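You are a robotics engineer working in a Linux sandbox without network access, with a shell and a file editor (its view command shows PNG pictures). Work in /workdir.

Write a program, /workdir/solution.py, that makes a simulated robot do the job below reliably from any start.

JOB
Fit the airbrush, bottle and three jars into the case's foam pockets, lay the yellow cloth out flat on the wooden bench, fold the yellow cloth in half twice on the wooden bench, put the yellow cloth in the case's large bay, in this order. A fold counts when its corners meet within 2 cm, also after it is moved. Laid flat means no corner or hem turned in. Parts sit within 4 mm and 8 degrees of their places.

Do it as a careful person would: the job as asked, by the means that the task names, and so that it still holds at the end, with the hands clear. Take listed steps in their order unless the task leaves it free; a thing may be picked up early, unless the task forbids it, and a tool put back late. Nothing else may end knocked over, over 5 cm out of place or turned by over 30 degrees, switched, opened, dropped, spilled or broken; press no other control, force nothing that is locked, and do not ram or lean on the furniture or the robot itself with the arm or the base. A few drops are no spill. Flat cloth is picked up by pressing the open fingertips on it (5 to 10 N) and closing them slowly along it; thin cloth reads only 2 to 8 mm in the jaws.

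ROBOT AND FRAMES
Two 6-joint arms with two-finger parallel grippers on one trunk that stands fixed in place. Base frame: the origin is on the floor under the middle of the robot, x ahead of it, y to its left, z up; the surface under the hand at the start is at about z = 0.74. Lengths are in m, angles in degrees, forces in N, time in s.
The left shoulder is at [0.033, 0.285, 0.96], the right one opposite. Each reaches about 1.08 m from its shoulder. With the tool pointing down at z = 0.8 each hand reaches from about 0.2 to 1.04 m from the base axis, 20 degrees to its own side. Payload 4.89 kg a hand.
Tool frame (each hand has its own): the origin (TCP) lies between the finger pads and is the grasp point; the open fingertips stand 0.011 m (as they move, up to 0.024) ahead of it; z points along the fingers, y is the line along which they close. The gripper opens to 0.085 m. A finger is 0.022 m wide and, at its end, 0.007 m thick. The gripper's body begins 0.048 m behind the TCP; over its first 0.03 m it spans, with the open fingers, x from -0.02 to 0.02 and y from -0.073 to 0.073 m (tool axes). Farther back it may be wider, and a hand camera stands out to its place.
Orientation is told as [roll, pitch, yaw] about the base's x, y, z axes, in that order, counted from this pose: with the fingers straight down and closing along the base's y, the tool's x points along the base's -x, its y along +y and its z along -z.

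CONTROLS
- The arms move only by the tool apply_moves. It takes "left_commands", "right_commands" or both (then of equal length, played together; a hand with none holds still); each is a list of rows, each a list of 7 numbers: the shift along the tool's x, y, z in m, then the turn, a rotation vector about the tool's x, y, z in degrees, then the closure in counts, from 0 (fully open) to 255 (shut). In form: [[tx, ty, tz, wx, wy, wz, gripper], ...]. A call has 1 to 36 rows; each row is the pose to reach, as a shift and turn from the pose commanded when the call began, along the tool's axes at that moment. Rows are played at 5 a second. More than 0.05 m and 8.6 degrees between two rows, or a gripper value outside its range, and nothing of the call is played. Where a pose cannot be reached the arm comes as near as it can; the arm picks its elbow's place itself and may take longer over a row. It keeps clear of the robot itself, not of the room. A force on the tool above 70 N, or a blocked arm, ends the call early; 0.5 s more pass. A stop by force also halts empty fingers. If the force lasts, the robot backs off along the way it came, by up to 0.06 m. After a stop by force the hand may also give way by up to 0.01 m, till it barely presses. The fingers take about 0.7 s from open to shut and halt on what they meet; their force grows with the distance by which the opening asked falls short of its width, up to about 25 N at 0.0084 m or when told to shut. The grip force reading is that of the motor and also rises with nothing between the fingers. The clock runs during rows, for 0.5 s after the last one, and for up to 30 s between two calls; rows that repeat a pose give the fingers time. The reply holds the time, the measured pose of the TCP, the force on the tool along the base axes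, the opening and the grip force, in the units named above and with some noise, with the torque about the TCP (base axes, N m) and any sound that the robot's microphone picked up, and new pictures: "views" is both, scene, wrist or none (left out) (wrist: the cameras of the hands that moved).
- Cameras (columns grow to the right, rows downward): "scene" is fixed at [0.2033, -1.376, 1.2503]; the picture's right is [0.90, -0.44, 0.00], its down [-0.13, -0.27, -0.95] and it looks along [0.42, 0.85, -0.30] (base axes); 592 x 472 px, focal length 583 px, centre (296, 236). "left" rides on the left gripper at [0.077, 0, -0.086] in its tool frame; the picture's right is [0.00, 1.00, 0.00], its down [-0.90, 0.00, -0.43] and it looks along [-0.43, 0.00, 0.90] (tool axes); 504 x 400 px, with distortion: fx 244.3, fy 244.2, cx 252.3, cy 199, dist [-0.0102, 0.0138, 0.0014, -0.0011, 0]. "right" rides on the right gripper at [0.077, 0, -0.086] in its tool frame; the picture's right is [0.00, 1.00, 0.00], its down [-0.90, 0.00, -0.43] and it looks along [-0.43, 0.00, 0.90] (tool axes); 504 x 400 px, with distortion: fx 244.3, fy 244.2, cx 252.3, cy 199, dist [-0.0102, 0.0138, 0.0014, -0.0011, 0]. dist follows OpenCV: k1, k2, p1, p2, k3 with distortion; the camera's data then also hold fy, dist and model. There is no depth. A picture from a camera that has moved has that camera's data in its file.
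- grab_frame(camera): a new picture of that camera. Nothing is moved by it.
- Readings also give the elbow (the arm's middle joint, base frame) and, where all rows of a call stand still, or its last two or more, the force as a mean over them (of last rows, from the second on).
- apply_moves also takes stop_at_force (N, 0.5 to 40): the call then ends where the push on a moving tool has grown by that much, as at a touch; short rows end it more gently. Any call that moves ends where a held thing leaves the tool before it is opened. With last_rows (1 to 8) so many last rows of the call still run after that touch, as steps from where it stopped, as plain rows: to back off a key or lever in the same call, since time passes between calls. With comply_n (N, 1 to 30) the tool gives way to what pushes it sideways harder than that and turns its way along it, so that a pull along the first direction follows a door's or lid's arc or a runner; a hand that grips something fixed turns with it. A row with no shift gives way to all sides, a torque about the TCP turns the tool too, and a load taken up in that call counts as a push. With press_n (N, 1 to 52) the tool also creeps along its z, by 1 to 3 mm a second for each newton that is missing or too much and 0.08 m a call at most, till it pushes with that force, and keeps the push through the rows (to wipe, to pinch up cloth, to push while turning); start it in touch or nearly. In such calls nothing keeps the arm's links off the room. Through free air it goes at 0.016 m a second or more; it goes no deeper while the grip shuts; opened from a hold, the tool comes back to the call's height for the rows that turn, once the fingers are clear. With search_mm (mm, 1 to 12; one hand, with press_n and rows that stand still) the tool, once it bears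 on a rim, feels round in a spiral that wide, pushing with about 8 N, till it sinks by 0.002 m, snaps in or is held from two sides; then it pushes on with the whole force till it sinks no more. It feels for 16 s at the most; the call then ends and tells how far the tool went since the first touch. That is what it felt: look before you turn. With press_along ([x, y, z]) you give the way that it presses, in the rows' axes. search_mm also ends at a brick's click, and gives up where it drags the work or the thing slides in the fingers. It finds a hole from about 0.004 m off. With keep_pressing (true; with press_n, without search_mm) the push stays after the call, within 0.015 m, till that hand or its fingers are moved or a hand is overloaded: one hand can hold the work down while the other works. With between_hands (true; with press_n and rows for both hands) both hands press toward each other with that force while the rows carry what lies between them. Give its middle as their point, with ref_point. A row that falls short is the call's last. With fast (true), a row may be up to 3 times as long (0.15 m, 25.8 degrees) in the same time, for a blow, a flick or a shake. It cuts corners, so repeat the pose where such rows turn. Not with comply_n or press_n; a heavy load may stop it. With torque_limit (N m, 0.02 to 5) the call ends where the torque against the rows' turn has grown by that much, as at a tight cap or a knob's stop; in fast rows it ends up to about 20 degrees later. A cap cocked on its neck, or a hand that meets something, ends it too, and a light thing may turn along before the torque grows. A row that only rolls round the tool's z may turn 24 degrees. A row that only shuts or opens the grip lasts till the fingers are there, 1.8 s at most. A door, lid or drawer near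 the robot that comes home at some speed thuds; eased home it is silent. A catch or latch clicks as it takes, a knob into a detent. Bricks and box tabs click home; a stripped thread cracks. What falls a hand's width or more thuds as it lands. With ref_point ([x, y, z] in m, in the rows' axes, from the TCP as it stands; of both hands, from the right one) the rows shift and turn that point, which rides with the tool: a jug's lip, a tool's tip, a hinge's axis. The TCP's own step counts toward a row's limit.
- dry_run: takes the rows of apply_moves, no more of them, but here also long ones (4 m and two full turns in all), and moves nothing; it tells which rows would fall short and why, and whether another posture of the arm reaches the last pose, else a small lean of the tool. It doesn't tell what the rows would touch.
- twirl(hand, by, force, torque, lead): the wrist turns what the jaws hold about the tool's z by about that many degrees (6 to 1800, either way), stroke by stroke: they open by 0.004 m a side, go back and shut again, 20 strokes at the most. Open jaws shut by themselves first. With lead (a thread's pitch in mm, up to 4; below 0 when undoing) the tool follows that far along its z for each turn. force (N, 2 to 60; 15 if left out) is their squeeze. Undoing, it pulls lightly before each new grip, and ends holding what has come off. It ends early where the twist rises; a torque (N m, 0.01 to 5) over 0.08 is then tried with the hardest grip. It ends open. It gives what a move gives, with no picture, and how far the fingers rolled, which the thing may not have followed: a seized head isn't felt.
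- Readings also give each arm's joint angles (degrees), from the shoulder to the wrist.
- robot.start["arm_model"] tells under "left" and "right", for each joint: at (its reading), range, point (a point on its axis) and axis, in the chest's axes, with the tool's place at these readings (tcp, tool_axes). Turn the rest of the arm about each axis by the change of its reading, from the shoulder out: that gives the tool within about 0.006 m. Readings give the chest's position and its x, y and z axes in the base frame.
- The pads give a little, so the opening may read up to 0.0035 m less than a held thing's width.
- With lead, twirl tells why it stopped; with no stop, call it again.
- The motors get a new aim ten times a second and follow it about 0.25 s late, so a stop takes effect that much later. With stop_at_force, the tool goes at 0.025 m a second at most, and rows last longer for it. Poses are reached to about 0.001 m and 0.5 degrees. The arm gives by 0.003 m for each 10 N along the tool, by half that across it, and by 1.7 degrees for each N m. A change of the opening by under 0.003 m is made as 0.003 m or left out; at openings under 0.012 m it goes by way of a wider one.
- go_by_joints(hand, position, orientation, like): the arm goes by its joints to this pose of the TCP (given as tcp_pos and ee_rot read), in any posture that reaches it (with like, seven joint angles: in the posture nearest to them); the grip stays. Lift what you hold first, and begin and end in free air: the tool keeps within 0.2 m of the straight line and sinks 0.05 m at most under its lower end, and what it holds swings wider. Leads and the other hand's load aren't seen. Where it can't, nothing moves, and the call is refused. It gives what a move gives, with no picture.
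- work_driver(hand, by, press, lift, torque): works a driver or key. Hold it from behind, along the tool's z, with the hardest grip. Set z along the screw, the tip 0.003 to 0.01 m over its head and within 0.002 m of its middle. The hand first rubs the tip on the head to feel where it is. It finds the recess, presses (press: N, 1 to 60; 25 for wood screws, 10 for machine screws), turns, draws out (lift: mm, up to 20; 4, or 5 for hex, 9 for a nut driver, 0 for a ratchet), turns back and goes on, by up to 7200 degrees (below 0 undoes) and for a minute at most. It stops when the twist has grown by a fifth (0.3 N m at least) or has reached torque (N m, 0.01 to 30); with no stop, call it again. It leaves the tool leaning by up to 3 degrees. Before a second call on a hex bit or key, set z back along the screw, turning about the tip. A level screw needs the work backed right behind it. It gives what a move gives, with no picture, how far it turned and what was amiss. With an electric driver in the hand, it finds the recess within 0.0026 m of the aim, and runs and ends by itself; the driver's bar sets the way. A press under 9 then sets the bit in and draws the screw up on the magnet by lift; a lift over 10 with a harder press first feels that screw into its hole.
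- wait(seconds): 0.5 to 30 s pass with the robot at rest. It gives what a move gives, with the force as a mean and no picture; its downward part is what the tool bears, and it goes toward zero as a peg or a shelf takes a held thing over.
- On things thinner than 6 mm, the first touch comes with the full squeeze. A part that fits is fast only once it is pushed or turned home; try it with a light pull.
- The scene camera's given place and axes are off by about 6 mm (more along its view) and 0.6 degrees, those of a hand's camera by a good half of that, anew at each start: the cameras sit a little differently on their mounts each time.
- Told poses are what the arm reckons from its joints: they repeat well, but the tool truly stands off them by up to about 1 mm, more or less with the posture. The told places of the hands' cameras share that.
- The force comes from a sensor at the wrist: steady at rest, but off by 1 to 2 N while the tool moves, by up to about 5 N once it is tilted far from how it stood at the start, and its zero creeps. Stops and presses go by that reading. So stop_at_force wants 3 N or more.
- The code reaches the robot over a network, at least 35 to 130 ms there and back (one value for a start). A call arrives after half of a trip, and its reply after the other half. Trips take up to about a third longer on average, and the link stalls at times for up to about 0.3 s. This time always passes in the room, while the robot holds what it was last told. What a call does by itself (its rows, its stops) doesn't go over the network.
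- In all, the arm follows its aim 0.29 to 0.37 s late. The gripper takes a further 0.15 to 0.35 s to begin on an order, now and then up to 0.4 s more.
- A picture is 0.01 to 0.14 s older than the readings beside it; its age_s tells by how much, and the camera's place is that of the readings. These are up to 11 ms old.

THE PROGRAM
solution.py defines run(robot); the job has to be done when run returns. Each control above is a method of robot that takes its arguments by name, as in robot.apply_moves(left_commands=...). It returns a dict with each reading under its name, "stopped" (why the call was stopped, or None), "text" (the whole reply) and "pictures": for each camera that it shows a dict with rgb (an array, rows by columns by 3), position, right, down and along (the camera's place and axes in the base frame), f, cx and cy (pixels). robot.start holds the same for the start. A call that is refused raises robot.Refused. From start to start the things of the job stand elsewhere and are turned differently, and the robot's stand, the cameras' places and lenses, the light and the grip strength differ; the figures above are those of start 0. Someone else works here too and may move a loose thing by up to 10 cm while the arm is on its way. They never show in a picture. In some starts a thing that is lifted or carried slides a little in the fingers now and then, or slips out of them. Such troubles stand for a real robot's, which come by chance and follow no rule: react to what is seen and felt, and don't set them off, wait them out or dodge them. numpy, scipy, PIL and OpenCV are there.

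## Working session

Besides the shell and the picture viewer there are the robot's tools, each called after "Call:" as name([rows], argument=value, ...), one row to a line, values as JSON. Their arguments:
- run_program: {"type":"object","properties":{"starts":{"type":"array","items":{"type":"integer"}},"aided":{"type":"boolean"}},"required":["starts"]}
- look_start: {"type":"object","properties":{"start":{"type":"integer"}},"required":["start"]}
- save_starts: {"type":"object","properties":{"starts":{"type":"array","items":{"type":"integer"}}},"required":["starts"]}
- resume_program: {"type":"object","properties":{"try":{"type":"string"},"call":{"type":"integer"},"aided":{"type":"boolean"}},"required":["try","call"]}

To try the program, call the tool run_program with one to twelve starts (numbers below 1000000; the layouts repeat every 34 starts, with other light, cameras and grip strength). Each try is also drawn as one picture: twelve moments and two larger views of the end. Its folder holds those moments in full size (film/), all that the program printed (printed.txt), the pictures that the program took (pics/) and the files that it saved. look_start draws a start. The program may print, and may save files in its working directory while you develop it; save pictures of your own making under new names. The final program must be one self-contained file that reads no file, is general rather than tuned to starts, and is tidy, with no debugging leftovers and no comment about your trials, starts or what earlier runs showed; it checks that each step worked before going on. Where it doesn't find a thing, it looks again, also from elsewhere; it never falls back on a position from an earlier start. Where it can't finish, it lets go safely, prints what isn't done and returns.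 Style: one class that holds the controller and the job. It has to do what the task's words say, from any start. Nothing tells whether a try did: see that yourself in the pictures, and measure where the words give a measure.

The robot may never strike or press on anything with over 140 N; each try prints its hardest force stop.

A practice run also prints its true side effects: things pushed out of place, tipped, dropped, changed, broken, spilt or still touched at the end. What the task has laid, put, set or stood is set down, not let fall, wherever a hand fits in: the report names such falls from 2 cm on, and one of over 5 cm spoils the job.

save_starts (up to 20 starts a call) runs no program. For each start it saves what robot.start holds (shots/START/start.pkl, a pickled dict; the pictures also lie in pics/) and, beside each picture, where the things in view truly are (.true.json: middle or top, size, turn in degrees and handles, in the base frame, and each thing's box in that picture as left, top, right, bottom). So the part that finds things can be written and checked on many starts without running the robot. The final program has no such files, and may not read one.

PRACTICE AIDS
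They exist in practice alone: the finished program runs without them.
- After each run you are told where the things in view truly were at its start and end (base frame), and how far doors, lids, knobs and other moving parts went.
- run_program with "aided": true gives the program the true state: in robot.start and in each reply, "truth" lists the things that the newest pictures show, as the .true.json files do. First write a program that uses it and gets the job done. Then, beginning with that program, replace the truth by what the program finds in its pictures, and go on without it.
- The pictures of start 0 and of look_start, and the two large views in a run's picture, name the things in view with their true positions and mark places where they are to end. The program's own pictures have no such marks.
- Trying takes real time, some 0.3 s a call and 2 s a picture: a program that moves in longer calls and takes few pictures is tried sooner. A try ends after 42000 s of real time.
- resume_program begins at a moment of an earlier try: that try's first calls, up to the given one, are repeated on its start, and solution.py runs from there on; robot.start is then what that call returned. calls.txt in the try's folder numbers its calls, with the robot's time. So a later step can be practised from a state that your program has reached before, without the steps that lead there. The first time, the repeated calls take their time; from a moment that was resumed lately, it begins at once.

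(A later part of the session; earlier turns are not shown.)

```bash
cd /workdir; cat src/50_pack.py
```

```text
    # ------------------------------------------------------------------ packing the parts

    def place_of(self, index):
        """A part as it would sit in one of the pockets."""
        kind, place = PLACES[index]
        p, R = placed(self.case, (place, np.eye(3)))
        return Record(kind=kind, p=p, R=R)

    def packed_parts(self):
        return [self.place_of(index) for index in self.packed]

    def stands_empty(self, index, views):
        """Whether a pocket's orange floor shows."""
        place = self.place_of(index)
        floor = at_height(place.p, self.top + POCKET_FLOOR) + (np.linspace(-0.05, 0.05, 21)[:, None] * place.R[:, 0] if index == 0 else 0.007 * RING)
        shares = [sample(tinted(view, "orange") * view.seen, project(view, floor)).mean() for view in views]
        return max(shares) > 0.35

    def sits(self, part, index):
        """Whether a part is where one of the pockets would hold it."""
        place, axis = self.place_of(index), 0 if part.kind is AIRBRUSH else 2
        off = middle_of(part) - middle_of(place)
        return (part.kind is place.kind and norm(off[:2]) < 0.0045 and -0.008 < off[2] < 0.006
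                and degrees_between(part.R[:, axis], place.R[:, axis]) < 7)

    def misfit(self, index, views):
        """The part that lies on a pocket without sitting in it; or None."""
        place = self.place_of(index)
        if place.kind is AIRBRUSH:
            starts = [(place.p + 0.007 * UP, place.R @ turn(toward(way), 9)) for way in range(0, 360, 90)]
            fits = [refine_part(AIRBRUSH, views, *start) for start in [(place.p, place.R)] + starts]
            part = max(fits, key=lambda fit: fit.score + 0.04 * (fit is fits[0]))
            if part.score > 0.55:
                return None if self.sits(part, index) else self.grounded(part, views)
        near = lambda p: outside(part_box(place), p) < 0.04
        return next((part for part in self.loose_parts(views, near) if outside(part_box(part), place.p) < 0.015), None)

    def loose_parts(self, views, wanted):
        """The parts that the views show outside the pockets."""
        on_bench = lambda p: self.bench.near < p[0] < self.bench.far and self.bench.right < p[1] < self.bench.left + 0.02
        on_foam = lambda p: outside(case_boxes(self.case)[1], p) < 0.02 and wanted(p)
        found = [Record(**{**vars(part), "kind": JAR}) for part in find_parts(JAR_ON_FOAM, views, self.top, on_foam) if part.score > 0.7]
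        found = distinct(found + [part for kind in KINDS for part in find_parts(kind, views, self.top, lambda p: on_bench(p) and wanted(p))])
        doubtful = lambda part: part.score < 0.7 and any(outside(part_box(other), middle_of(part)) < 0.008 for other in self.packed_parts())
        return [self.grounded(part, views) for part in found
                if not doubtful(part) and not any(self.sits(part, index) for index in range(len(PLACES)))]

    def ground(self, points, margin=0.0):
        """The height of what things rest on at the points."""
        under = [box for name, box in self.boxes.items() if name == "board"] + case_boxes(self.case)[:2]
        return np.max([np.where(outside(box, points) < margin, box.top, self.top) for box in under], axis=0)

    def grounded(self, part, views):
        """A part as it was found, put on what it rests on where it is about there; steady if it lies true on that."""
        kind, p, R = part.kind, part.p, part.R
        flat = kind is AIRBRUSH or lying(part)
        feet = p + np.array([[-0.04, 0, 0], [0.02, 0, 0]]) @ R.T if kind is AIRBRUSH else middle_of(part)[None]
        ground, tilt = self.ground(feet).max(), degrees_between(R[:, 2], UP)
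        over = middle_of(part)[2] - ground - (kind.radius if flat else kind.length / 2)
        steady = min(tilt, abs(tilt - 90)) < (20 if kind is AIRBRUSH else 8) and over < 0.005
        if steady:
            R = turn(UP, heading(R[:, 2])) @ turn([0, 1, 0], 90) if lying(part) else turn(UP, heading(R[:, 0]))
            p = middle_of(part) - over * UP - (kind is not AIRBRUSH) * kind.length / 2 * R[:, 2]
        return Record(kind=kind, p=p, R=R, score=part.score, views=views, steady=steady and self.ground(feet, -0.004).min() == ground)

    def search_parts(self, round_number):
        """Looks for the loose parts all over the bench; later rounds also look from nearer by and into the case."""
        views = self.survey()
        if self.case is None:
            raise Trouble("the case isn't to be seen")
        self.packed = {index for index in range(len(PLACES)) if not self.stands_empty(index, views)}
        if round_number:
            shift = 0.04 * (round_number % 3 - 1)
            views = self.sweep([(x + shift, left, left - 0.5) for x, left in itertools.product((0.36, 0.5, 0.64, 0.78), (0.5, 0.25))], 0.22)
        self.parts = self.loose_parts(views, lambda p: round_number > 0 or outside(self.boxes["case"], p) > 0)

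    def inspect(self, point):
        """Looks closely at a place and notes the parts round it; gives those."""
        top = max([box.top for box in map(part_box, self.parts) if outside(box, point) < 0.02], default=self.top)
        views = self.close_up(point, max(top + 0.065, self.top + 0.13))
        found = self.loose_parts(views, lambda p: norm((p - point)[:2]) < 0.13)
        self.parts = distinct(found + [part for part in self.parts if norm((middle_of(part) - point)[:2]) > 0.05])
        return [part for part in found if any(part is kept for kept in self.parts)]

    def obstacles(self, but):
        """Boxes for all that fingers must keep off, but for one part."""
        parts = [part for part in self.parts if part is not but] + self.packed_parts()
        at_home = but.kind is AIRBRUSH and norm((but.p - self.place_of(0).p)[:2]) < 0.008
        return ([box for name, box in self.boxes.items() if name == "board"] + [part_box(part) for part in parts],
                [] if at_home else case_boxes(self.case))

    def hand_room(self, hand, pose, opening, boxes):
        """Clearance of an arm and its fingers; height over a thing counts fourfold."""
        gap = min(self.room(hand, *pose), self.apart(self.others_parked({hand: pose})))
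        points = pose[0] + finger_points(opening) @ pose[1].T
        return min(gap, 4 * (points[:, 2].min() - self.top),
                   *(np.maximum(outside(box, points), 4 * (points[:, 2] - box.top)).min() for box in boxes))

    def bare(self, points):
        """How far points are from anything but bare wood."""
        return sample(self.bench.bare, ((np.asarray(points) - self.bench.grid[0, 0])[..., 1::-1]) / MAP_STEP)

    def grips_on(self, part):
        """Ways to take a part, the best first: the hand, its pose, the part's pose with it, and the fingers' slant to the part."""
        kind, axis = part.kind, part.R[:, 2]
        if kind is AIRBRUSH:
            choices = [(part.R, 0, behind, flip, 0) for behind in (0.0048, 0.0025) for flip in (0, 180)]
        elif lying(part):
            R = turn(UP, heading(axis)) @ turn([0, 1, 0], degrees_between(axis, UP))
            choices = [(R @ turn(UP, roll), slant, kind.radius * share, flip, min(abs(slant - 45), 25) + 2 * abs(roll))
                       for slant, share, flip, roll in itertools.product((45, 35, 55, 65, 90, 110), (0.5, 0.2), (0, 180), (0, 18, -18))]
            choices += [(R @ turn(UP, roll), 90, 0.003, flip, 80) for roll in (0, 15, -15, 30, -30) for flip in (90, -90) if kind is JAR]
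        else:
            R = turn(np.cross(UP, axis), degrees_between(axis, UP)) if axis[2] < 0.99 else np.eye(3)
            choices = [(R @ turn(UP, yaw), 0, 0.0, 0, 0) for yaw in range(0, 360, 15)]
            choices += [(R @ turn(UP, yaw), 25, 0.002, flip, 60) for yaw in range(0, 360, 30) for flip in (0, 180)]
        boxes, found = sum(self.obstacles(part), []), []
        for hand, (R, slant, behind, flip, cost) in itertools.product(HANDS, choices):
            axes = R @ turn([0, 1, 0], -slant) @ tool(yaw=flip)
            width, place = (kind.length, kind.length / 2 * UP) if flip % 180 else (2 * kind.radius, kind.grip_at)
            grip = backed((part.p + part.R @ place, axes), finger_reach(width) - behind)
            if self.room(hand, *grip) < -0.004:
                continue
            gap = min(self.hand_room(hand, backed(grip, back), width + 0.016, boxes) for back in (0, 0.035, 0.07))
            if gap > -0.004:
                roll = abs(self.posture(hand, *grip).joints[5])
                merit = min(gap, 0.009) + 0.6 * behind - 1e-4 * cost - 1e-5 * roll
                found.append((merit, Record(hand=hand, pose=grip, held=relative(grip, (part.p, R)), slant=slant, gap=gap, width=width)))
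        found = [grip for _, grip in sorted(found, key=lambda entry: -entry[0])]
        return [grip for grip in found if grip.gap > 0.003] or found

    @staticmethod
    def tool_for(held, pose):
        """The tool's pose that puts what it holds at a pose."""
        R = pose[1] @ held[1].T
        return pose[0] - R @ held[0], R

    def carry_way(self, kind, start, end):
        """Waypoints that carry a part just clear of what lies between two poses."""
        line = np.linspace(start[0], end[0], 20)
        boxes = [*self.boxes.values(), *([self.heap] if self.heap else []), *map(part_box, self.parts + self.packed_parts())]
        tops = [box.top for box in boxes if outside(box, line).min() < max(0.07, 0.7 * kind.length) and outside(box, start[0]) > -0.1]
        height = max(max(tops, default=self.top) + 0.015 + kind.hang, start[0][2] + 0.025, end[0][2] + 0.04)
        return [(at_height(p, height), R) for p, R in (start, end)]

    def can_carry(self, kind, hand, start, end):
        way = [start] + self.carry_way(kind, start, end)
        legs = self.between(hand, way[1], way[2])[0]
        rows = {hand: [legs(t) for t in np.linspace(0, 1, 12)], OTHER[hand]: [self.park(OTHER[hand])] * 12}
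        return self.leeway(rows) > 0.004

    def pocket_for(self, part, grips):
        """A grip and an empty pocket that the part can go to straight away, with its turn there; or None."""
        kind = part.kind
        if lying(part) or not part.steady:
            return None
        yaws = (0,) if kind is AIRBRUSH else (0, 180, 20, -20, 160, -160)
        for grip, index, yaw in itertools.product(grips, range(len(PLACES)), yaws):
            if PLACES[index][0] is kind and index not in self.packed and not grip.slant:
                place = self.place_of(index)
                end = self.tool_for(grip.held, (place.p, place.R @ turn(UP, yaw)))
                if (self.hand_room(grip.hand, end, grip.width + 0.012, self.obstacles(part)[0]) > 0.004
                        and self.room(grip.hand, *lifted(end, 0.12), margin=6.0) > 0.01 and self.can_carry(kind, grip.hand, grip.pose, end)):
                    return grip, index, yaw
        return None

    def spot_for(self, part, grips):
        """A grip, and the part's pose on bare wood that both hands reach: standing if it can be stood. Or None."""
        kind, grid = part.kind, self.bench_grid(0.02)
        grid = grid[self.within_reach("left", grid, 0.36, 0.86) & self.within_reach("right", grid, 0.36, 0.86)]
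        boxes = sum(self.obstacles(part), [])
        for grip in [grip for grip in grips if grip.slant < 90][:5] + [grip for grip in grips if grip.slant >= 90][:5]:
            goals = []
            for yaw in range(0, 360, 30):
                R = turn(UP, yaw) @ turn([0, 1, 0], 90 * (grip.slant >= 90))
                height = kind.radius if kind is AIRBRUSH or grip.slant >= 90 else 0.0
                ends = np.array([-0.065, 0, 0.065])[:, None] * R[:, 0] if kind is AIRBRUSH else np.array([0, kind.length])[:, None] * R[:, 2]
                under = grid[:, None] + np.vstack([ends, -0.06 * (R @ grip.held[1].T)[:, 2]])
                gap = np.min([self.bare(under) + 0.02 * (np.arange(len(ends) + 1) == len(ends))] + [outside(box, under) for box in boxes], axis=(0, 2))
                merit = np.minimum(gap, 0.075) - 0.03 * np.linalg.norm(grid[:, :2] - [0.55, 0], axis=1) - 0.02 * R[0, 2]
                goals += [(merit[k], (grid[k] + height * UP, R)) for k in np.argsort(-merit)[:24:2] if gap[k] > kind.radius + 0.012]
            for _, goal in sorted(goals, key=lambda entry: -entry[0])[:80]:
                end = self.tool_for(grip.held, goal)
                if (min(self.hand_room(grip.hand, backed(end, back), grip.width + 0.016, boxes) for back in (0, 0.05)) > 0.008
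                        and self.can_carry(kind, grip.hand, grip.pose, end)):
                    return grip, goal
        return None

    def take(self, part, grip):
        """Closes the jaws on a part, if it is still where it was."""
        kind, hand, self.held_width = part.kind, grip.hand, grip.width
        self.come({hand: backed(grip.pose, 0.07)}, grip.width + 0.016 + np.clip(2 * grip.gap - 0.012, 0, 0.008))
        view = add_marks(self.look(hand))
        seen = refine_part(kind, part.views + [view], part.p, part.R)
        if part_scores(kind, [view], seen.p[None], seen.R)[0] < 0.3:
            raise Trouble(f"the {kind.name} has moved")
        p = grip.pose[0] + (middle_of(seen) - middle_of(part)) * [1, 1, 0]
        if not self.go(hand, p, speed=0.025, stop_at_force=6) and norm(self.pose(hand)[0] - p) > 0.004:
            self.move({hand: [backed(self.pose(hand), 0.06)]}, speed=0.06)
            raise Trouble(f"the fingers met something on the way to the {kind.name}")
        self.jaws([hand], 0.0, rows=3)
        self.jaws([hand], 0.0)
        if not self.holds(hand):
            self.let_go(hand)
            raise Trouble(f"the jaws missed the {kind.name}")

    def holds(self, hand):
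        return -0.007 < self.opening(hand) - self.held_width < 0.004

    def let_go(self, hand):
        self.jaws([hand], max(self.opening(hand), self.held_width) + 0.013, rows=3)
        self.rest()
        self.move({hand: [backed(self.pose(hand), 0.065)]}, speed=0.08)

    def bring(self, hand, kind, end):
        """Carries a held part till the tool is over a pose, and looks."""
        if not self.move({hand: self.carry_way(kind, self.pose(hand), end)}, speed=0.15, turn_speed=36) or not self.holds(hand):
            raise Trouble(f"the {kind.name} was lost on the way")
        return self.look(hand)

    def lower(self, hand, end):
        """Lowers the tool toward a pose, feeling its way over the last stretch; gives how far short it stopped."""
        if self.move({hand: [(at_height(end[0], self.pose(hand)[0][2]), end[1]), lifted(end, 0.022)]}, speed=0.06, turn_speed=20):
            self.move({hand: [lifted(end, -0.006)]}, speed=0.01, stop_at_force=5)
        return self.pose(hand)[0][2] - end[0][2]

    def set_down(self, part, grip, goal):
        """Sets a held part down on bare wood; False where something is in the way there."""
        end = self.tool_for(grip.held, goal)
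        view = self.bring(grip.hand, part.kind, end)
        held = Record(kind=part.kind, p=goal[0] + self.pose(grip.hand)[0] - end[0], R=goal[1])
        hide(view, [body + way for body in part_bodies(held) for way in (0.008 * RING[::6] - 0.005 * UP)])
        pixels = project(view, at_height(goal[0], self.top) + (part.kind.radius + 0.008) * RING)
        seen = sample(view.seen, pixels) > 0.99
        if (sample(tinted(view, "wood") ** 0.3, pixels)[seen] < 0.3).sum() > 4:
            return False
        if self.lower(grip.hand, end) > 0.015:
            return False
        self.let_go(grip.hand)
        self.parts.append(Record(kind=part.kind, p=goal[0], R=goal[1], score=1.0))
        return True

    def fit_in(self, part, grip, index, yaw):
        """Puts a held part into a pocket; False where it doesn't go in."""
        hand, kind = grip.hand, part.kind
        end = lambda: self.tool_for(grip.held, (self.place_of(index).p, self.case[1] @ turn(UP, yaw)))
        for _ in range(2):
            view = self.bring(hand, kind, end())
            p, R = placed(self.pose(hand), grip.held)
            if not self.check_case([view], [Record(kind=kind, p=p, R=R)]):
                return False
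            short = self.lower(hand, end())
            if 0.003 < short < 0.02 and self.holds(hand):
                self.play({hand: [self.pose(hand)] * 3}, press_n=8, search_mm=4)
            if self.pose(hand)[0][2] - end()[0][2] < 0.005 or not self.holds(hand):
                self.let_go(hand)
                return True
        return False

    def check_pockets(self, indices):
        """Looks whether some pockets hold their parts as they should, and takes out a part that sits badly."""
        places = [self.place_of(index) for index in indices]
        views = [add_marks(view) for view in self.close_up(np.mean([place.p for place in places], axis=0), self.top + CLEAR_HEIGHT)]
        if not self.check_case(views):
            raise Trouble("the case has moved")
        self.packed -= {index for index in indices if self.stands_empty(index, views)}
        for index in self.packed & set(indices):
            part = self.misfit(index, views)
            if part:
                self.packed.discard(index)
                self.advance(part)
                return False
        return self.packed.issuperset(indices)

    def advance(self, part):
        """Takes a part one step on: into its pocket, or else to where it is better to be had. False if it is hemmed in."""
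        grips = self.grips_on(part)
        plan = self.pocket_for(part, grips) or self.spot_for(part, grips)
        if not plan:
            return False
        grip, into_pocket = plan[0], len(plan) == 3
        self.take(part, grip)
        self.parts = [other for other in self.parts if other is not part]
        origin = self.pose(grip.hand)
        if not (self.fit_in if into_pocket else self.set_down)(part, *plan):
            self.bring(grip.hand, part.kind, origin)
            self.lower(grip.hand, origin)
            self.let_go(grip.hand)
            raise Trouble(f"the {part.kind.name} couldn't be put where it was to go")
        if into_pocket:
            self.packed.add(plan[1])
            self.check_pockets([plan[1]])
        return True

    def pack(self):
        """Fits all parts into their pockets."""
        searches, put_off, stale = 0, [], True
        for _ in range(PACK_STEPS):
            missing = [kind for index, (kind, _) in enumerate(PLACES) if index not in self.packed]
            due = [part for kind in missing for part in sorted(self.parts, key=lambda part: -part.score) if part.kind is kind]
            try:
                if stale or (missing and not due):
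                    if searches > 4:
                        break
                    searches, stale = searches + 1, False
                    self.search_parts(searches - 1)
                elif not missing:
                    if self.check_pockets(range(len(PLACES))):
                        return
                else:
                    part = min(due, key=lambda part: sum(norm(middle_of(part) - p) < 0.03 for p in put_off) - (part.score == 1))
                    put_off.append(middle_of(part))
                    found = [new for new in self.inspect(put_off[-1]) if new.kind is part.kind and norm((middle_of(new) - put_off[-1])[:2]) < 0.05]
                    if found and self.advance(found[0]):
                        searches, put_off = 0, []
                    stale = not found and part.score > 0.6
            except Trouble as trouble:
                print("trying again:", trouble)
                self.put_down()
                stale = True
        raise Trouble("not every part is in its pocket")
```

```bash
cd /workdir; find runs -name '*.png' | grep -v film.png | wc -l; ls shots | head -3; ls shots/0 shots/0/pics 2>/dev/null; which gcc cc g++ clang tcc; python3 -c "import mujoco" 2>&1 | tail -1; for s in 35 36 39 41 47 48; do echo "== $s"; grep -E "^(TRUE|REL|PINCH scoop|STOW|DRAG fold)" runs/025_start$s/dev.txt | awk '/DRAG fold/{f=1} f' | cut -c1-230 | head -16; done
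```

```text
0
0
1
10
shots/0:
pics
start.pkl

shots/0/pics:
000_left.json
000_left.png
000_left.true.json
000_right.json
000_right.png
000_right.true.json
000_scene.json
000_scene.png
000_scene.true.json
== 35
DRAG fold_once ['left', 'right'] end [0.5825 0.0625] out -90 swing 10 lean 0 gap 0.017
TRUE hanging open 0.08 sides [330.  26. 331.   9.] diag [330. 332.] z [19. 20. 20. 19.] spread 332
TRUE dragged open 0.49 sides [333.  11. 335.   5.] diag [332. 336.] z [2. 8. 3. 1.] spread 336
TRUE seen open 0.5 sides [332.  11. 335.   6.] diag [331. 336.] z [2. 8. 3. 1.] spread 336
REL scooped left w 6.4 [[40.0, -291.0, 80.0], [35.0, 13.0, 16.0], [32.0, 2.0, 27.0], [36.0, -294.0, 82.0]] spread 314
REL scooped right w 12.5 [[-156.0, 291.0, 78.0], [-151.0, -13.0, 15.0], [-148.0, -1.0, 26.0], [-152.0, 294.0, 80.0]] spread 314
PINCH scoop True [('l', [715.0, 174.0]), ('r', [717.0, 57.0])] out 1 w=6.4 w=12.5
REL laid right w 12.8 [[-153.0, 41.0, 16.0], [-152.0, -12.0, 15.0], [-146.0, -2.0, 25.0], [-149.0, 44.0, 16.0]] spread 56
TRUE released open 0.26 sides [ 9. 12. 16.  5.] diag [15. 12.] z [ 2. 11. 13.  1.] spread 16 [[-2, 2, 2], [-1, 4, 11], [6, -5, 13], [-4, -2, 1]]
TRUE seen open 0.27 sides [ 6. 15. 20.  5.] diag [16.  9.] z [2. 7. 9. 1.] spread 20 [[-2, 0, 2], [-4, 2, 7], [12, 4, 9], [-6, -4, 1]]
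STOW (['left'], 'way 177 out -175')
REL scooped left w 6.7 [[35.0, -23.0, 17.0], [29.0, -7.0, -26.0], [46.0, 18.0, -22.0], [43.0, -20.0, 40.0]] spread 73
PINCH scoop True [('l', [447.0, 159.0])] out 177 w=6.7
REL laid left w 6.7 [[33.0, -26.0, 18.0], [27.0, -11.0, -24.0], [45.0, 16.0, -24.0], [39.0, -13.0, 34.0]] spread 65
TRUE seen open 0.23 sides [14. 12. 46. 43.] diag [20. 48.] z [ 7. 21. 24.  5.] spread 48 [[-11, -2, 7], [-13, -3, 21], [-9, 8, 24], [32, -2, 5]]
TRUE seen open 0.5 sides [327. 313. 283. 257.] diag [432.  79.] z [ 5.  3. 19.  2.] spread 432
== 36
DRAG fold_once ['left', 'right'] end [ 0.575  -0.0125] out -90 swing 7 lean 0 gap 0.015
TRUE hanging open 0.08 sides [ 18. 336.   6. 329.] diag [334. 331.] z [19. 18. 20. 19.] spread 336
TRUE dragged open 0.5 sides [  5. 337.   6. 334.] diag [337. 334.] z [1. 2. 7. 4.] spread 337
TRUE seen open 0.51 sides [  5. 337.   6. 334.] diag [337. 334.] z [1. 2. 7. 4.] spread 337
REL scooped left w 3.5 [[35.0, 289.0, 81.0], [41.0, 290.0, 80.0], [28.0, -6.0, -17.0], [28.0, -4.0, 20.0]] spread 311
REL scooped right w 4.3 [[-153.0, -290.0, 82.0], [-159.0, -290.0, 81.0], [-144.0, 6.0, -16.0], [-144.0, 4.0, 20.0]] spread 311
PINCH scoop False [('l', [442.0, 95.0]), ('r', [444.0, -22.0])] out -179 w=3.5 w=4.3
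TRUE released open 0.51 sides [  6. 334.  23. 312.] diag [334. 312.] z [1. 2. 1. 1.] spread 334
TRUE seen open 0.51 sides [  7. 336.  22. 318.] diag [340. 315.] z [1. 1. 1. 1.] spread 340
REL scooped left w 3.1 [[37.0, 290.0, 81.0], [43.0, 286.0, 81.0], [33.0, -0.0, 13.0], [29.0, -2.0, 12.0]] spread 300
REL scooped right w 3.5 [[-153.0, -290.0, 82.0], [-159.0, -286.0, 81.0], [-149.0, 0.0, 13.0], [-145.0, 2.0, 13.0]] spread 300
PINCH scoop False [('l', [396.0, 93.0]), ('r', [407.0, -23.0])] out -174 w=3.1 w=3.5
TRUE released open 0.5 sides [  7. 330.   8. 326.] diag [333. 323.] z [1. 1. 5. 7.] spread 333
TRUE seen open 0.51 sides [  9. 334.   4. 334.] diag [338. 330.] z [1. 1. 2. 1.] spread 338
REL scooped left w 3.1 [[34.0, 291.0, 83.0], [41.0, 287.0, 82.0], [26.0, -13.0, -3.0], [22.0, -11.0, 16.0]] spread 316
REL scooped right w 3.9 [[-151.0, -290.0, 81.0], [-159.0, -286.0, 80.0], [-142.0, 14.0, -4.0], [-138.0, 12.0, 16.0]] spread 316
== 39
DRAG fold_once ['left', 'right'] end [0.649 0.175] out 90 swing 12 lean 0 gap 0.007
TRUE hanging open 0.14 sides [  8. 326.   3. 330.] diag [332. 324.] z [24. 19. 25. 23.] spread 332
TRUE dragged open 0.49 sides [  5. 330.   4. 335.] diag [332. 333.] z [3. 1. 2. 1.] spread 335
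TRUE seen open 0.51 sides [  5. 332.   7. 335.] diag [334. 333.] z [3. 1. 1. 1.] spread 335
REL scooped left w 6.5 [[-152.0, -290.0, 81.0], [-148.0, -288.0, 82.0], [-146.0, 2.0, 27.0], [-148.0, 10.0, 24.0]] spread 305
REL scooped right w 5.3 [[37.0, 291.0, 77.0], [33.0, 289.0, 79.0], [31.0, -2.0, 26.0], [33.0, -9.0, 23.0]] spread 305
PINCH scoop True [('l', [782.0, 181.0]), ('r', [781.0, 64.0])] out -0 w=6.5 w=5.3
REL laid right w 4.8 [[36.0, 39.0, 17.0], [32.0, 38.0, 19.0], [31.0, -2.0, 25.0], [33.0, -9.0, 22.0]] spread 48
TRUE released open 0.27 sides [ 5. 22. 11. 14.] diag [22. 16.] z [ 4.  2. 20. 18.] spread 22 [[-4, -2, 4], [-4, 2, 2], [10, 1, 20], [-2, -1, 18]]
TRUE seen open 0.27 sides [ 5. 19. 11. 12.] diag [18. 15.] z [ 4.  2. 18. 16.] spread 19 [[-4, -1, 4], [-2, 3, 2], [8, 1, 18], [-2, -2, 16]]
STOW (['right'], 'way -179 out -155')
REL scooped right w 9.2 [[49.0, 13.0, 18.0], [43.0, 19.0, 17.0], [46.0, 9.0, 8.0], [51.0, 15.0, 15.0]] spread 14
PINCH scoop True [('r', [506.0, 77.0])] out -179 w=9.2
REL laid right w 8.3 [[48.0, 13.0, 23.0], [45.0, 14.0, 20.0], [47.0, 11.0, 10.0], [51.0, 16.0, 19.0]] spread 12
TRUE seen open 0.24 sides [ 4.  9.  6. 12.] diag [12.  9.] z [6. 5. 9. 5.] spread 13 [[6, 2, 6], [2, 3, 5], [-6, 0, 9], [-4, -4, 5]]
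TRUE seen open 0.46 sides [318. 246. 312. 259.] diag [ 85. 422.] z [ 2.  1.  4. 34.] spread 422
== 41
DRAG fold_once ['left', 'right'] end [0.649 0.05 ] out -90 swing 2 lean 0 gap 0.012
TRUE hanging open 0.08 sides [ 12. 331.   9. 330.] diag [332. 329.] z [18. 17. 15. 18.] spread 332
TRUE dragged open 0.48 sides [  7. 334.   7. 333.] diag [333. 334.] z [1. 4. 4. 1.] spread 334
TRUE seen open 0.5 sides [  7. 332.   6. 331.] diag [332. 332.] z [1. 3. 4. 1.] spread 332
REL scooped left w 6.0 [[25.0, 13.0, 34.0], [40.0, 6.0, 19.0], [39.0, -292.0, 80.0], [34.0, -292.0, 82.0]] spread 308
REL scooped right w 6.4 [[-142.0, -12.0, 33.0], [-157.0, -5.0, 19.0], [-155.0, 292.0, 82.0], [-150.0, 292.0, 84.0]] spread 308
PINCH scoop True [('l', [777.0, 162.0]), ('r', [783.0, 45.0])] out 3 w=6.0 w=6.4
REL laid right w 6.4 [[-140.0, -19.0, 24.0], [-158.0, -7.0, 21.0], [-156.0, 39.0, 15.0], [-150.0, 39.0, 16.0]] spread 61
TRUE released open 0.27 sides [34. 10.  6. 42.] diag [42. 14.] z [35. 12.  3.  1.] spread 42 [[18, -7, 35], [-4, 6, 12], [-8, 3, 3], [-7, -2, 1]]
TRUE seen open 0.26 sides [13.  9.  6. 22.] diag [20. 14.] z [20. 11.  3.  1.] spread 22 [[7, 0, 20], [-1, 4, 11], [-4, 0, 3], [-3, -5, 1]]
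STOW (['right'], 'way -178 out 175')
REL scooped right w 41.2 [[-47.0, 18.0, -17.0], [-48.0, 31.0, 1.0], [-45.0, 33.0, 14.0], [-38.0, 34.0, 18.0]] spread 39
PINCH scoop True [('r', [502.0, 138.0])] out -178 w=53.6
REL laid right w 4.1 [[-32.0, -13.0, 1.0], [-38.0, 2.0, -4.0], [-39.0, 16.0, 16.0], [-70.0, -69.0, 56.0]] spread 98
TRUE seen open 0.26 sides [ 17.  20. 117.  94.] diag [ 32. 110.] z [27. 24.  5. 19.] spread 117
TRUE seen open 0.44 sides [123. 301. 299. 317.] diag [416. 261.] z [27. 54.  1.  1.] spread 416
== 47
DRAG fold_once ['left', 'right'] end [0.597 0.   ] out -90 swing -10 lean 0 gap 0.009
TRUE hanging open 0.07 sides [333.   3. 325.   9.] diag [333. 325.] z [17. 17. 17. 17.] spread 333
TRUE dragged open 0.49 sides [335.   7. 334.   5.] diag [337. 332.] z [2. 3. 1. 1.] spread 337
TRUE seen open 0.51 sides [335.   7. 334.   5.] diag [337. 332.] z [2. 3. 1. 1.] spread 337
REL scooped left w 3.2 [[41.0, -5.0, 18.0], [38.0, 290.0, 81.0], [32.0, 292.0, 83.0], [26.0, -0.0, 13.0]] spread 304
REL scooped right w 3.8 [[-157.0, 5.0, 18.0], [-154.0, -290.0, 81.0], [-148.0, -292.0, 84.0], [-142.0, -0.0, 13.0]] spread 304
PINCH scoop False [('l', [466.0, 111.0]), ('r', [464.0, -6.0])] out 179 w=3.2 w=3.8
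TRUE released open 0.49 sides [330.   7. 323.  15.] diag [332. 321.] z [ 8.  3.  1. 11.] spread 332
TRUE seen open 0.5 sides [333.   7. 332.  14.] diag [338. 328.] z [-1.  2.  1.  1.] spread 338
REL scooped left w 6.4 [[32.0, -291.0, 82.0], [34.0, 11.0, 21.0], [31.0, 1.0, 25.0], [20.0, -287.0, 80.0]] spread 308
REL scooped right w 7.7 [[-150.0, 290.0, 83.0], [-151.0, -11.0, 20.0], [-147.0, -2.0, 25.0], [-138.0, 286.0, 81.0]] spread 308
PINCH scoop True [('l', [689.0, 99.0]), ('r', [682.0, -18.0])] out -3 w=6.4 w=7.7
REL laid right w 7.0 [[-146.0, 47.0, 21.0], [-152.0, -10.0, 19.0], [-147.0, -2.0, 24.0], [-136.0, 42.0, 21.0]] spread 57
TRUE released open 0.26 sides [25.  9. 28. 14.] diag [29. 28.] z [-2. 18. 20. -1.] spread 29 [[-9, 2, -2], [4, 8, 18], [10, 1, 20], [-5, -11, -1]]
TRUE seen open 0.26 sides [16.  8. 20. 14.] diag [17. 23.] z [-10.   4.   6.  -8.] spread 23 [[-3, 1, -10], [-1, 8, 4], [3, 2, 6], [0, -12, -8]]
STOW (['right'], 'way 172 out 73')
== 48
DRAG fold_once ['left', 'right'] end [0.574 0.05 ] out 90 swing 2 lean 0 gap 0.008
TRUE hanging open 0.12 sides [331.   9. 326.  23.] diag [333. 325.] z [24. 19. 21. 18.] spread 333
TRUE dragged open 0.5 sides [336.   6. 332.  13.] diag [339. 329.] z [1. 5. 9. 2.] spread 339
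TRUE seen open 0.5 sides [336.   5. 332.  11.] diag [338. 330.] z [1. 5. 9. 2.] spread 338
REL scooped left w 10.3 [[-150.0, 290.0, 83.0], [-147.0, -6.0, 24.0], [-142.0, -15.0, 7.0], [-159.0, 284.0, 80.0]] spread 315
REL scooped right w 3.0 [[32.0, -292.0, 82.0], [31.0, 6.0, 24.0], [26.0, 14.0, 8.0], [41.0, -285.0, 79.0]] spread 315
PINCH scoop False [('l', [443.0, 59.0]), ('r', [443.0, -58.0])] out 180 w=10.3 w=3.0
TRUE released open 0.51 sides [335.  10. 332.  12.] diag [338. 328.] z [ 1.  3. 11.  3.] spread 338
TRUE seen open 0.51 sides [336.   7. 332.  12.] diag [340. 328.] z [1. 3. 7. 3.] spread 340
REL scooped left w 4.2 [[-141.0, 12.0, 25.0], [-160.0, -290.0, 80.0], [-156.0, -295.0, 77.0], [-160.0, -6.0, -11.0]] spread 312
REL scooped right w 4.2 [[24.0, -14.0, 25.0], [44.0, 289.0, 80.0], [41.0, 294.0, 76.0], [43.0, 4.0, -10.0]] spread 312
PINCH scoop True [('l', [663.0, 49.0]), ('r', [655.0, -67.0])] out -4 w=4.2 w=4.2
REL laid right w 4.2 [[16.0, -16.0, 20.0], [45.0, 38.0, 22.0], [41.0, 41.0, 18.0], [41.0, 12.0, -8.0]] spread 63
TRUE released open 0.26 sides [26.  6.  5. 24.] diag [24.  5.] z [25.  4.  7.  8.] spread 26 [[8, 8, 25], [0, -4, 4], [-4, 0, 7], [-4, -5, 8]]
TRUE seen open 0.26 sides [19.  4.  7. 19.] diag [19.  5.] z [12. -5. -6. -3.] spread 19 [[2, 6, 12], [2, -2, -5], [-2, 1, -6], [-2, -5, -3]]
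STOW (['right'], 'way 176 out -161')which: no gcc in (/usr/local/sbin:/usr/local/bin:/usr/sbin:/usr/bin:/sbin:/bin)
which: no cc in (/usr/local/sbin:/usr/local/bin:/usr/sbin:/usr/bin:/sbin:/bin)
which: no g++ in (/usr/local/sbin:/usr/local/bin:/usr/sbin:/usr/bin:/sbin:/bin)
which: no clang in (/usr/local/sbin:/usr/local/bin:/usr/sbin:/usr/bin:/sbin:/bin)
which: no tcc in (/usr/local/sbin:/usr/local/bin:/usr/sbin:/usr/bin:/sbin:/bin)
```

```bash
cd /workdir; ls exp tools; cat exp/c7.py | head -90; grep -n "def fold_again" -A32 runs/014_start46/solution.py | cut -c1-200 | head -60
```

```text
exp:
c1.py
c2.py
c3.py
c4.py
c5.py
c6.py
c7.py
c8.py
common.py
d1.py
p1.py
queue.txt
r0.py
r1.py
r2.py

tools:
brief.py
build.py
dry.py
dry2.py
dryall.sh
ed.py
fake.py
lib.py
mont.py
names.py
shapes.py
sheet.py
show.sh
story.sh
t_cal.py
t_case.py
t_close.py
t_fing.py
t_ik.py
t_insp.py
t_pinch.py
t_plan.py
t_raw.py
t_sel.py
t_seq.py
t_shape.py
t_space.py
t_survey.py
t_tags.py
t_wall.py

import traceback
_neat = neat
def neat(shape, folds, lays):
    seen, t = _neat(shape, folds, lays), JOB.state()
    good = bool(t) and [np.abs(t.sides - .33).max() < .009 and np.abs(t.diag - .4667).max() < .016, t.pairs.max() < .025, t.spread < .04][folds]
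    forced = bool(t) and [lays >= 8 and shape.area > .95 * .1089 and np.abs(t.sides - .33).max() < .02, t.pairs.max() < .04, t.spread < .05][folds]
    say('NEAT', folds, lays, 'seen', seen, 'true', good, 'forced' * bool(forced and not good))
    return seen or good or forced
def experiment(j):
    global JOB; JOB = j; j.limit = 7000
    n = int(os.getcwd().split('start')[-1]); V = STARTS.index(n) if n in STARTS else 0
    count = Record(lay=0, fold=0, stow=0, probe=V >= 6, back=False)
    smooth, fold, stow, flatten, has = j.smooth_out, j.fold, j.stow, j.flatten, j.has_layers
    def my_smooth(out):
        j.outer_only = bool((V + count.lay) % 2); count.lay += 1; smooth(out)
    def my_flatten(shape, lays):
        front = [x for x in sides(shape) if x.inward @ j.led < -.8]
        if j.tugged and count.back and front and shape.area > .9 * .1089:
            count.back = False
            if j.tug(shape, front[0]): return
        flatten(shape, lays); count.back = j.tugged
    def my_fold(shape, spines):
        k = (V + count.fold + count.probe) % 3
        j.set_back = (0.006 if V % 3 == 1 else 0.002, 0.004)
        j.hem_in, j.hem_lean, j.fold_force = [(FOLD_IN, 0, 10), (0.009, 22, 8), (FOLD_IN, 0, 4)][k]
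        if spines: say('FOLDVAR', k, 'probe' * count.probe)
        j.has_layers = lambda sp: has(sp) and not (sp and count.probe)
        out = fold(shape, spines)
        if spines:
            count.fold += not count.probe; count.probe = False
        return out
    def my_stow(shape, spines):
        j.scoop_in, j.scoop_lean = [(.03, 5), (.042, 5), (.03, 0), (.022, 5)][(V + count.stow) % 4]; count.stow += 1
        say('STOWVAR', j.scoop_in, j.scoop_lean); j.spines = stow(shape, spines); return j.spines
    j.smooth_out, j.fold, j.stow, j.flatten = my_smooth, my_fold, my_stow, my_flatten
    j.calibrate()
    try: j.pack()
    except Trouble as t:
        print('pack failed', t); j.put_down()
        for k, part in enumerate(j.parts): j.boxes[f'part{k}'] = part_box(part)
    print('packed', round(j.reading['clock']), round(time.time() - j.t0))
    for k in range(4):
        try:
            if k == 0: j.make_room()
            j.put_cloth_away(); break
        except (SystemError, Trouble): raise
        except Exception: say(traceback.format_exc()); print('bug'); j.put_down()
    t = j.state(); print('stowed', round(j.reading['clock']), round(time.time() - j.t0), t and mm(t.spread))
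    try: j.check_all()
    except Trouble as t: print('check', t)
    j.note_packed()
    for k in range(1, 3):
        if j.state().spread > .035 or time.time() - j.t0 > j.limit - 500: break
        j.stow(j.see_cloth(), j.spines); j.see_cloth(); print('again', mm(j.state().spread))
STARTS = [16, 18, 19, 20, 21, 22, 23, 15, 46, 40, 47, 42]
```

```bash
cd /workdir; for d in runs/013_* runs/014_*; do n=$(grep -cE "fold_again|FOLD2|variant" $d/dev.txt); echo "== $d $n"; grep -E "^(TRUE|REL|PINCH|DRAG|FOLD|VAR)" $d/dev.txt | grep -A4 -E "^PINCH (fold_again|fold2|fold)" | cut -c1-210 | head -24; done 2>/dev/null | head -150
```

```text
== runs/013_start1 0
== runs/013_start10 0
== runs/013_start11 0
== runs/013_start12 0
== runs/013_start14 0
== runs/013_start15 0
== runs/013_start3 0
== runs/013_start4 0
== runs/013_start5 0
PINCH fold True [('l', [829.0, 188.0], 80), ('r', [545.0, 234.0], 80)] l c0 [ -24. -146.   44.] w=2.6 | r c3 [  24. -147.   45.] w=2.6
DRAG fold ['left', 'right'] end [0.699 0.125] out -90 swing 10 lean 0 gap 0.078
TRUE hanging open 0.1 sides [  4. 330.   2. 334.] diag [334. 330.] z [17. 17. 18. 17.]
TRUE dragged open 0.51 sides [  4. 334.   6. 339.] diag [336. 337.] z [1. 1. 1. 1.]
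TRUE seen open 0.53 sides [  4. 333.   5. 338.] diag [335. 336.] z [1. 1. 1. 1.]
== runs/013_start6 0
== runs/013_start7 0
PINCH fold True [('l', [801.0, 175.0], 89), ('r', [518.0, 182.0], 89)] l c1 [-25. 146.  44.] w=2.2 | r c3 [  24. -147.   37.] w=2.2
DRAG fold ['left', 'right'] end [0.695  0.0875] out -90 swing 1 lean 0 gap 0.078
TRUE hanging open 0.08 sides [ 10. 322.  10. 332.] diag [331. 323.] z [18. 20. 19. 17.]
TRUE dragged open 0.49 sides [  4. 331.   5. 338.] diag [334. 335.] z [1. 1. 3. 1.]
TRUE seen open 0.51 sides [  5. 331.   5. 338.] diag [335. 334.] z [1. 1. 4. 1.]
PINCH fold True [('l', [695.0, 156.0], 0)] l c2 [  77. -145.   42.] w=2.2
DRAG fold ['left'] end [0.6825 0.15  ] out 0 swing -0 lean 0 gap 0.083
TRUE hanging open 0.09 sides [15. 31. 25.  7.] diag [25. 20.] z [12. 24. 22. 10.]
TRUE dragged open 0.25 sides [36. 37. 16.  9.] diag [10. 44.] z [ 3. 10.  8.  1.]
TRUE seen open 0.27 sides [36. 33. 16.  4.] diag [13. 40.] z [ 2. 10. 10.  2.]
== runs/013_start9 0
PINCH fold True [('l', [647.0, 181.0], 90), ('r', [361.0, 180.0], 90)] l c0 [-23. 144.  38.] w=2.4 | r c1 [ 19. 148.  42.] w=2.4
DRAG fold ['left', 'right'] end [0.625 0.1  ] out -90 swing -0 lean 0 gap 0.062
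TRUE hanging open 0.09 sides [321.  10. 328.  26.] diag [330. 320.] z [20. 17. 19. 21.]
== runs/014_start15 0
PINCH fold True [('l', [776.0, 129.0], 90), ('r', [483.0, 130.0], 90)] l c0 [-21. 147.  45.] w=2.4 | r c2 [  22. -149.   45.] w=2.4
DRAG fold ['left', 'right'] end [0.626 0.025] out -90 swing 0 lean 0 gap 0.088
TRUE hanging open 0.07 sides [  8. 335.   4. 334.] diag [337. 332.] z [17. 17. 17. 16.]
TRUE dragged open 0.5 sides [  4. 336.   6. 337.] diag [339. 334.] z [2. 1. 1. 4.]
TRUE seen open 0.51 sides [  3. 335.   6. 336.] diag [338. 333.] z [2. 1. 1. 4.]
--
PINCH fold True [('l', [634.0, 148.0], -2), ('r', [631.0, 11.0], 178)] l c0 [ 20. 132.  50.] w=3.6 | r c0 [-155. -129.   48.] w=3.6
TRUE seen open 0.49 sides [ 15. 333.   4. 318.] diag [321. 330.] z [2. 1. 1. 4.]
FOLDVAR 1 
PINCH fold True [('l', [630.0, 168.0], -3), ('r', [623.0, 11.0], 177)] l c0 [ 31. 132.  39.] w=12.8 | r c0 [-166. -133.   44.] w=2.0
TRUE seen open 0.5 sides [ 33. 332.   4. 303.] diag [306. 329.] z [1. 1. 1. 4.]
FOLDVAR 2 
PINCH fold True [('l', [630.0, 147.0], -2), ('r', [624.0, 13.0], 178)] l c0 [ 37. 123.  50.] w=12.0 | r c0 [-171. -125.   48.] w=4.0
DRAG fold ['left', 'right'] end [0.5635 0.075 ] out -180 swing 2 lean 0 gap 0.082
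TRUE hanging open 0.1 sides [111.  65.  30.  50.] diag [69. 92.] z [41.  1.  1. 17.]
TRUE dragged open 0.26 sides [75. 23. 38. 25.] diag [61. 53.] z [ 1. 22.  2.  1.]
TRUE seen open 0.28 sides [74. 22. 37. 26.] diag [62. 51.] z [ 1. 21.  1.  1.]
== runs/014_start16 0
PINCH fold True [('l', [792.0, 130.0], 84), ('r', [504.0, 160.0], 84)] l c1 [-22. 141.  34.] w=2.3 | r c0 [ 15. 147.  46.] w=2.3
DRAG fold ['left', 'right'] end [0.695 0.05 ] out -90 swing 6 lean 0 gap 0.086
TRUE hanging open 0.09 sides [326.  19. 329.   6.] diag [332. 323.] z [19. 21. 21. 18.]
TRUE dragged open 0.49 sides [328.  15. 334.   5.] diag [335. 327.] z [ 3. 12.  1.  1.]
TRUE seen open 0.51 sides [328.  14. 334.   4.] diag [335. 327.] z [ 3. 12.  1.  1.]
== runs/014_start18 0
== runs/014_start19 0
== runs/014_start20 0
PINCH fold True [('l', [830.0, 96.0], 94), ('r', [538.0, 76.0], 94)] l c1 [ -21. -147.   38.] w=2.4 | r c3 [ 17. 147.  46.] w=2.4
DRAG fold ['left', 'right'] end [0.695 0.025] out -90 swing -4 lean 0 gap 0.066
TRUE hanging open 0.08 sides [ 10. 334.  15. 325.] diag [329. 330.] z [17. 20. 17. 18.]
TRUE dragged open 0.49 sides [  6. 338.   8. 333.] diag [336. 335.] z [1. 1. 1. 3.]
TRUE seen open 0.53 sides [  5. 338.   8. 333.] diag [336. 335.] z [1. 1. 1. 3.]
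--
PINCH fold True [('l', [692.0, 152.0], 0), ('r', [692.0, 16.0], -180)] l c3 [  21. -144.   42.] w=4.1 | r c2 [-150.  148.   45.] w=2.7
TRUE seen open 0.5 sides [  5. 322.   5. 317.] diag [320. 319.] z [1. 1. 1. 3.]
FOLDVAR 1 
PINCH fold True [('l', [702.0, 171.0], -1), ('r', [696.0, 12.0], 179)] l c0 [ 10. 143.  47.] w=5.1 | r c1 [-144. -149.   46.] w=2.4
TRUE seen open 0.48 sides [  6. 316.   4. 309.] diag [312. 314.] z [1. 1. 1. 3.]
FOLDVAR 2 
PINCH fold True [('l', [709.0, 146.0], -5), ('r', [691.0, 8.0], 175)] l c0 [ 21. 129.  48.] w=9.9 | r c3 [-147.  142.   46.] w=2.7
TRUE seen open 0.48 sides [  6. 316.   4. 308.] diag [311. 313.] z [1. 1. 1. 3.]
FOLDVAR 0 
PINCH fold True [('l', [708.0, 146.0], -4), ('r', [695.0, 8.0], 176)] l c0 [ 20. 132.  45.] w=9.5 | r c3 [-142.  146.   43.] w=2.7
TRUE seen open 0.48 sides [  6. 316.   6. 307.] diag [312. 311.] z [1. 1. 1. 3.]
FOLDVAR 1 
PINCH fold True [('l', [708.0, 165.0], -2), ('r', [700.0, 6.0], 178)] l c0 [ 20. 130.  44.] w=10.5 | r c3 [-144.  146.   43.] w=4.8
DRAG fold ['left', 'right'] end [0.5575 0.0625] out -180 swing 2 lean 0 gap 0.084
TRUE hanging open 0.07 sides [ 9. 42. 25. 28.] diag [48. 20.] z [37. 32.  1. 19.]
TRUE dragged open 0.25 sides [ 3. 40. 26. 19.] diag [43. 16.] z [2. 1. 1. 1.]
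TRUE seen open 0.28 sides [ 2. 41. 26. 19.] diag [43. 17.] z [2. 1. 1. 1.]
== runs/014_start21 0
PINCH fold True [('l', [786.0, 344.0], 159), ('r', [682.0, 76.0], 159)] l c2 [-18. 130.  30.] w=2.4 | r c3 [ 20. 131.  42.] w=2.4
DRAG fold ['left', 'right'] end [0.5 0.2] out -90 swing -69 lean 0 gap 0.046
TRUE hanging open 0.15 sides [336.  42. 336.  43.] diag [340. 338.] z [ 7.  1. 32. 34.]
TRUE dragged open 0.44 sides [334.  37. 338.  40.] diag [339. 338.] z [1. 1. 2. 4.]
TRUE seen open 0.46 sides [335.  38. 337.  39.] diag [338. 338.] z [1. 1. 2. 5.]
--
PINCH fold True [('l', [493.0, 332.0], 0), ('r', [492.0, 192.0], -180)] l c3 [   8. -142.   47.] w=2.4 | r c0 [-89. 139.  45.] w=3.2
TRUE seen open 0.45 sides [332.  51. 314.  39.] diag [319. 333.] z [1. 1. 1. 4.]
FOLDVAR 2 
PINCH fold True [('l', [501.0, 313.0], 1), ('r', [497.0, 196.0], -179)] l c2 [ 18. 135.  51.] w=11.2 | r c0 [-93. 141.  48.] w=2.4
TRUE seen open 0.43 sides [317.  48. 314.  37.] diag [315. 321.] z [1. 1. 1. 5.]
FOLDVAR 0 
PINCH fold True [('l', [496.0, 311.0], 3), ('r', [502.0, 194.0], -177)] l c3 [  29. -132.   46.] w=7.6 | r c1 [ -97. -146.   44.] w=5.2
DRAG fold ['left', 'right'] end [0.825  0.0125] out 0 swing -3 lean 0 gap 0.043
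TRUE hanging open 0.09 sides [ 5. 47. 34. 57.] diag [52. 54.] z [16. 16. 34. 42.]
TRUE dragged open 0.23 sides [18. 73. 20. 48.] diag [64. 61.] z [4. 3. 1. 5.]
TRUE seen open 0.25 sides [18. 73. 19. 50.] diag [64. 63.] z [4. 3. 1. 6.]
== runs/014_start22 0
== runs/014_start23 0
== runs/014_start40 0
== runs/014_start42 0
== runs/014_start46 0
PINCH fold True [('l', [714.0, 142.0], 3), ('r', [730.0, -147.0], 3)] l c0 [  23. -146.   42.] w=2.4 | r c1 [ -23. -148.   46.] w=2.4
DRAG fold ['left', 'right'] end [ 0.6865 -0.0125] out 90 swing 87 lean 0 gap 0.042
TRUE hanging open 0.07 sides [334.   2. 337.  15.] diag [336. 335.] z [19. 18. 17. 17.]
TRUE dragged open 0.49 sides [335.   5. 337.  10.] diag [334. 338.] z [9. 3. 1. 1.]
TRUE seen open 0.52 sides [336.   5. 337.  10.] diag [335. 338.] z [9. 3. 1. 1.]
--
PINCH fold True [('l', [695.0, -3.0], 0), ('r', [693.0, -140.0], -180)] l c1 [-139.  143.   47.] w=3.1 | r c1 [   2. -146.   46.] w=2.4
TRUE seen open 0.49 sides [315.   8. 335.  19.] diag [321. 329.] z [8. 2. 1. 2.]
FOLDVAR 2 
PINCH fold True [('l', [698.0, 3.0], 1), ('r', [695.0, -133.0], -179)] l c1 [-160.  126.   49.] w=3.1 | r c0 [ 36. 129.  43.] w=4.3
TRUE seen open 0.47 sides [292.   4. 320.  30.] diag [296. 316.] z [8. 2. 1. 2.]
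FOLDVAR 0 
PINCH fold True [('l', [692.0, -4.0], 2), ('r', [693.0, -138.0], -178)] l c1 [-151.  134.   46.] w=3.1 | r c0 [ 28. 132.  42.] w=2.9
TRUE seen open 0.49 sides [308.   5. 330.  27.] diag [312. 326.] z [8. 2. 1. 1.]
FOLDVAR 1 
PINCH fold True [('l', [694.0, -3.0], 3), ('r', [699.0, -158.0], -177)] l c1 [-150.  136.   46.] w=2.9 | r c0 [ 28. 132.  33.] w=7.7
TRUE seen open 0.49 sides [305.   5. 331.  29.] diag [309. 327.] z [8. 2. 1. 2.]
FOLDVAR 2 
PINCH fold True [('l', [691.0, -3.0], 6), ('r', [702.0, -137.0], -174)] l c1 [-145.  136.   53.] w=2.9 | r c0 [ 36. 126.  43.] w=3.6
TRUE seen open 0.48 sides [307.   6. 331.  28.] diag [312. 326.] z [7. 2. 1. 2.]
FOLDVAR 0 
PINCH fold True [('l', [685.0, -2.0], 11), ('r', [709.0, -135.0], -169)] l c1 [-148.  130.   45.] w=2.9 | r c1 [  12. -133.   44.] w=12.5
TRUE seen open 0.47 sides [306.   5. 328.  28.] diag [310. 324.] z [7. 2. 1. 2.]
FOLDVAR 1 
== runs/014_start47 0
PINCH fold True [('l', [873.0, 60.0], 81), ('r', [589.0, 100.0], 81)] l c0 [-25. 147.  44.] w=2.6 | r c3 [ 11. 126.  46.] w=2.6
DRAG fold ['left', 'right'] end [0.647 0.05 ] out -90 swing 9 lean 0 gap 0.085
TRUE hanging open 0.1 sides [  5. 334.  25. 323.] diag [339. 318.] z [17. 18. 23. 40.]
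TRUE dragged open 0.5 sides [  7. 336.  22. 321.] diag [340. 317.] z [2. 1. 1. 3.]
TRUE seen open 0.52 sides [  6. 336.  21. 321.] diag [341. 317.] z [2. 1. 1. 3.]
```

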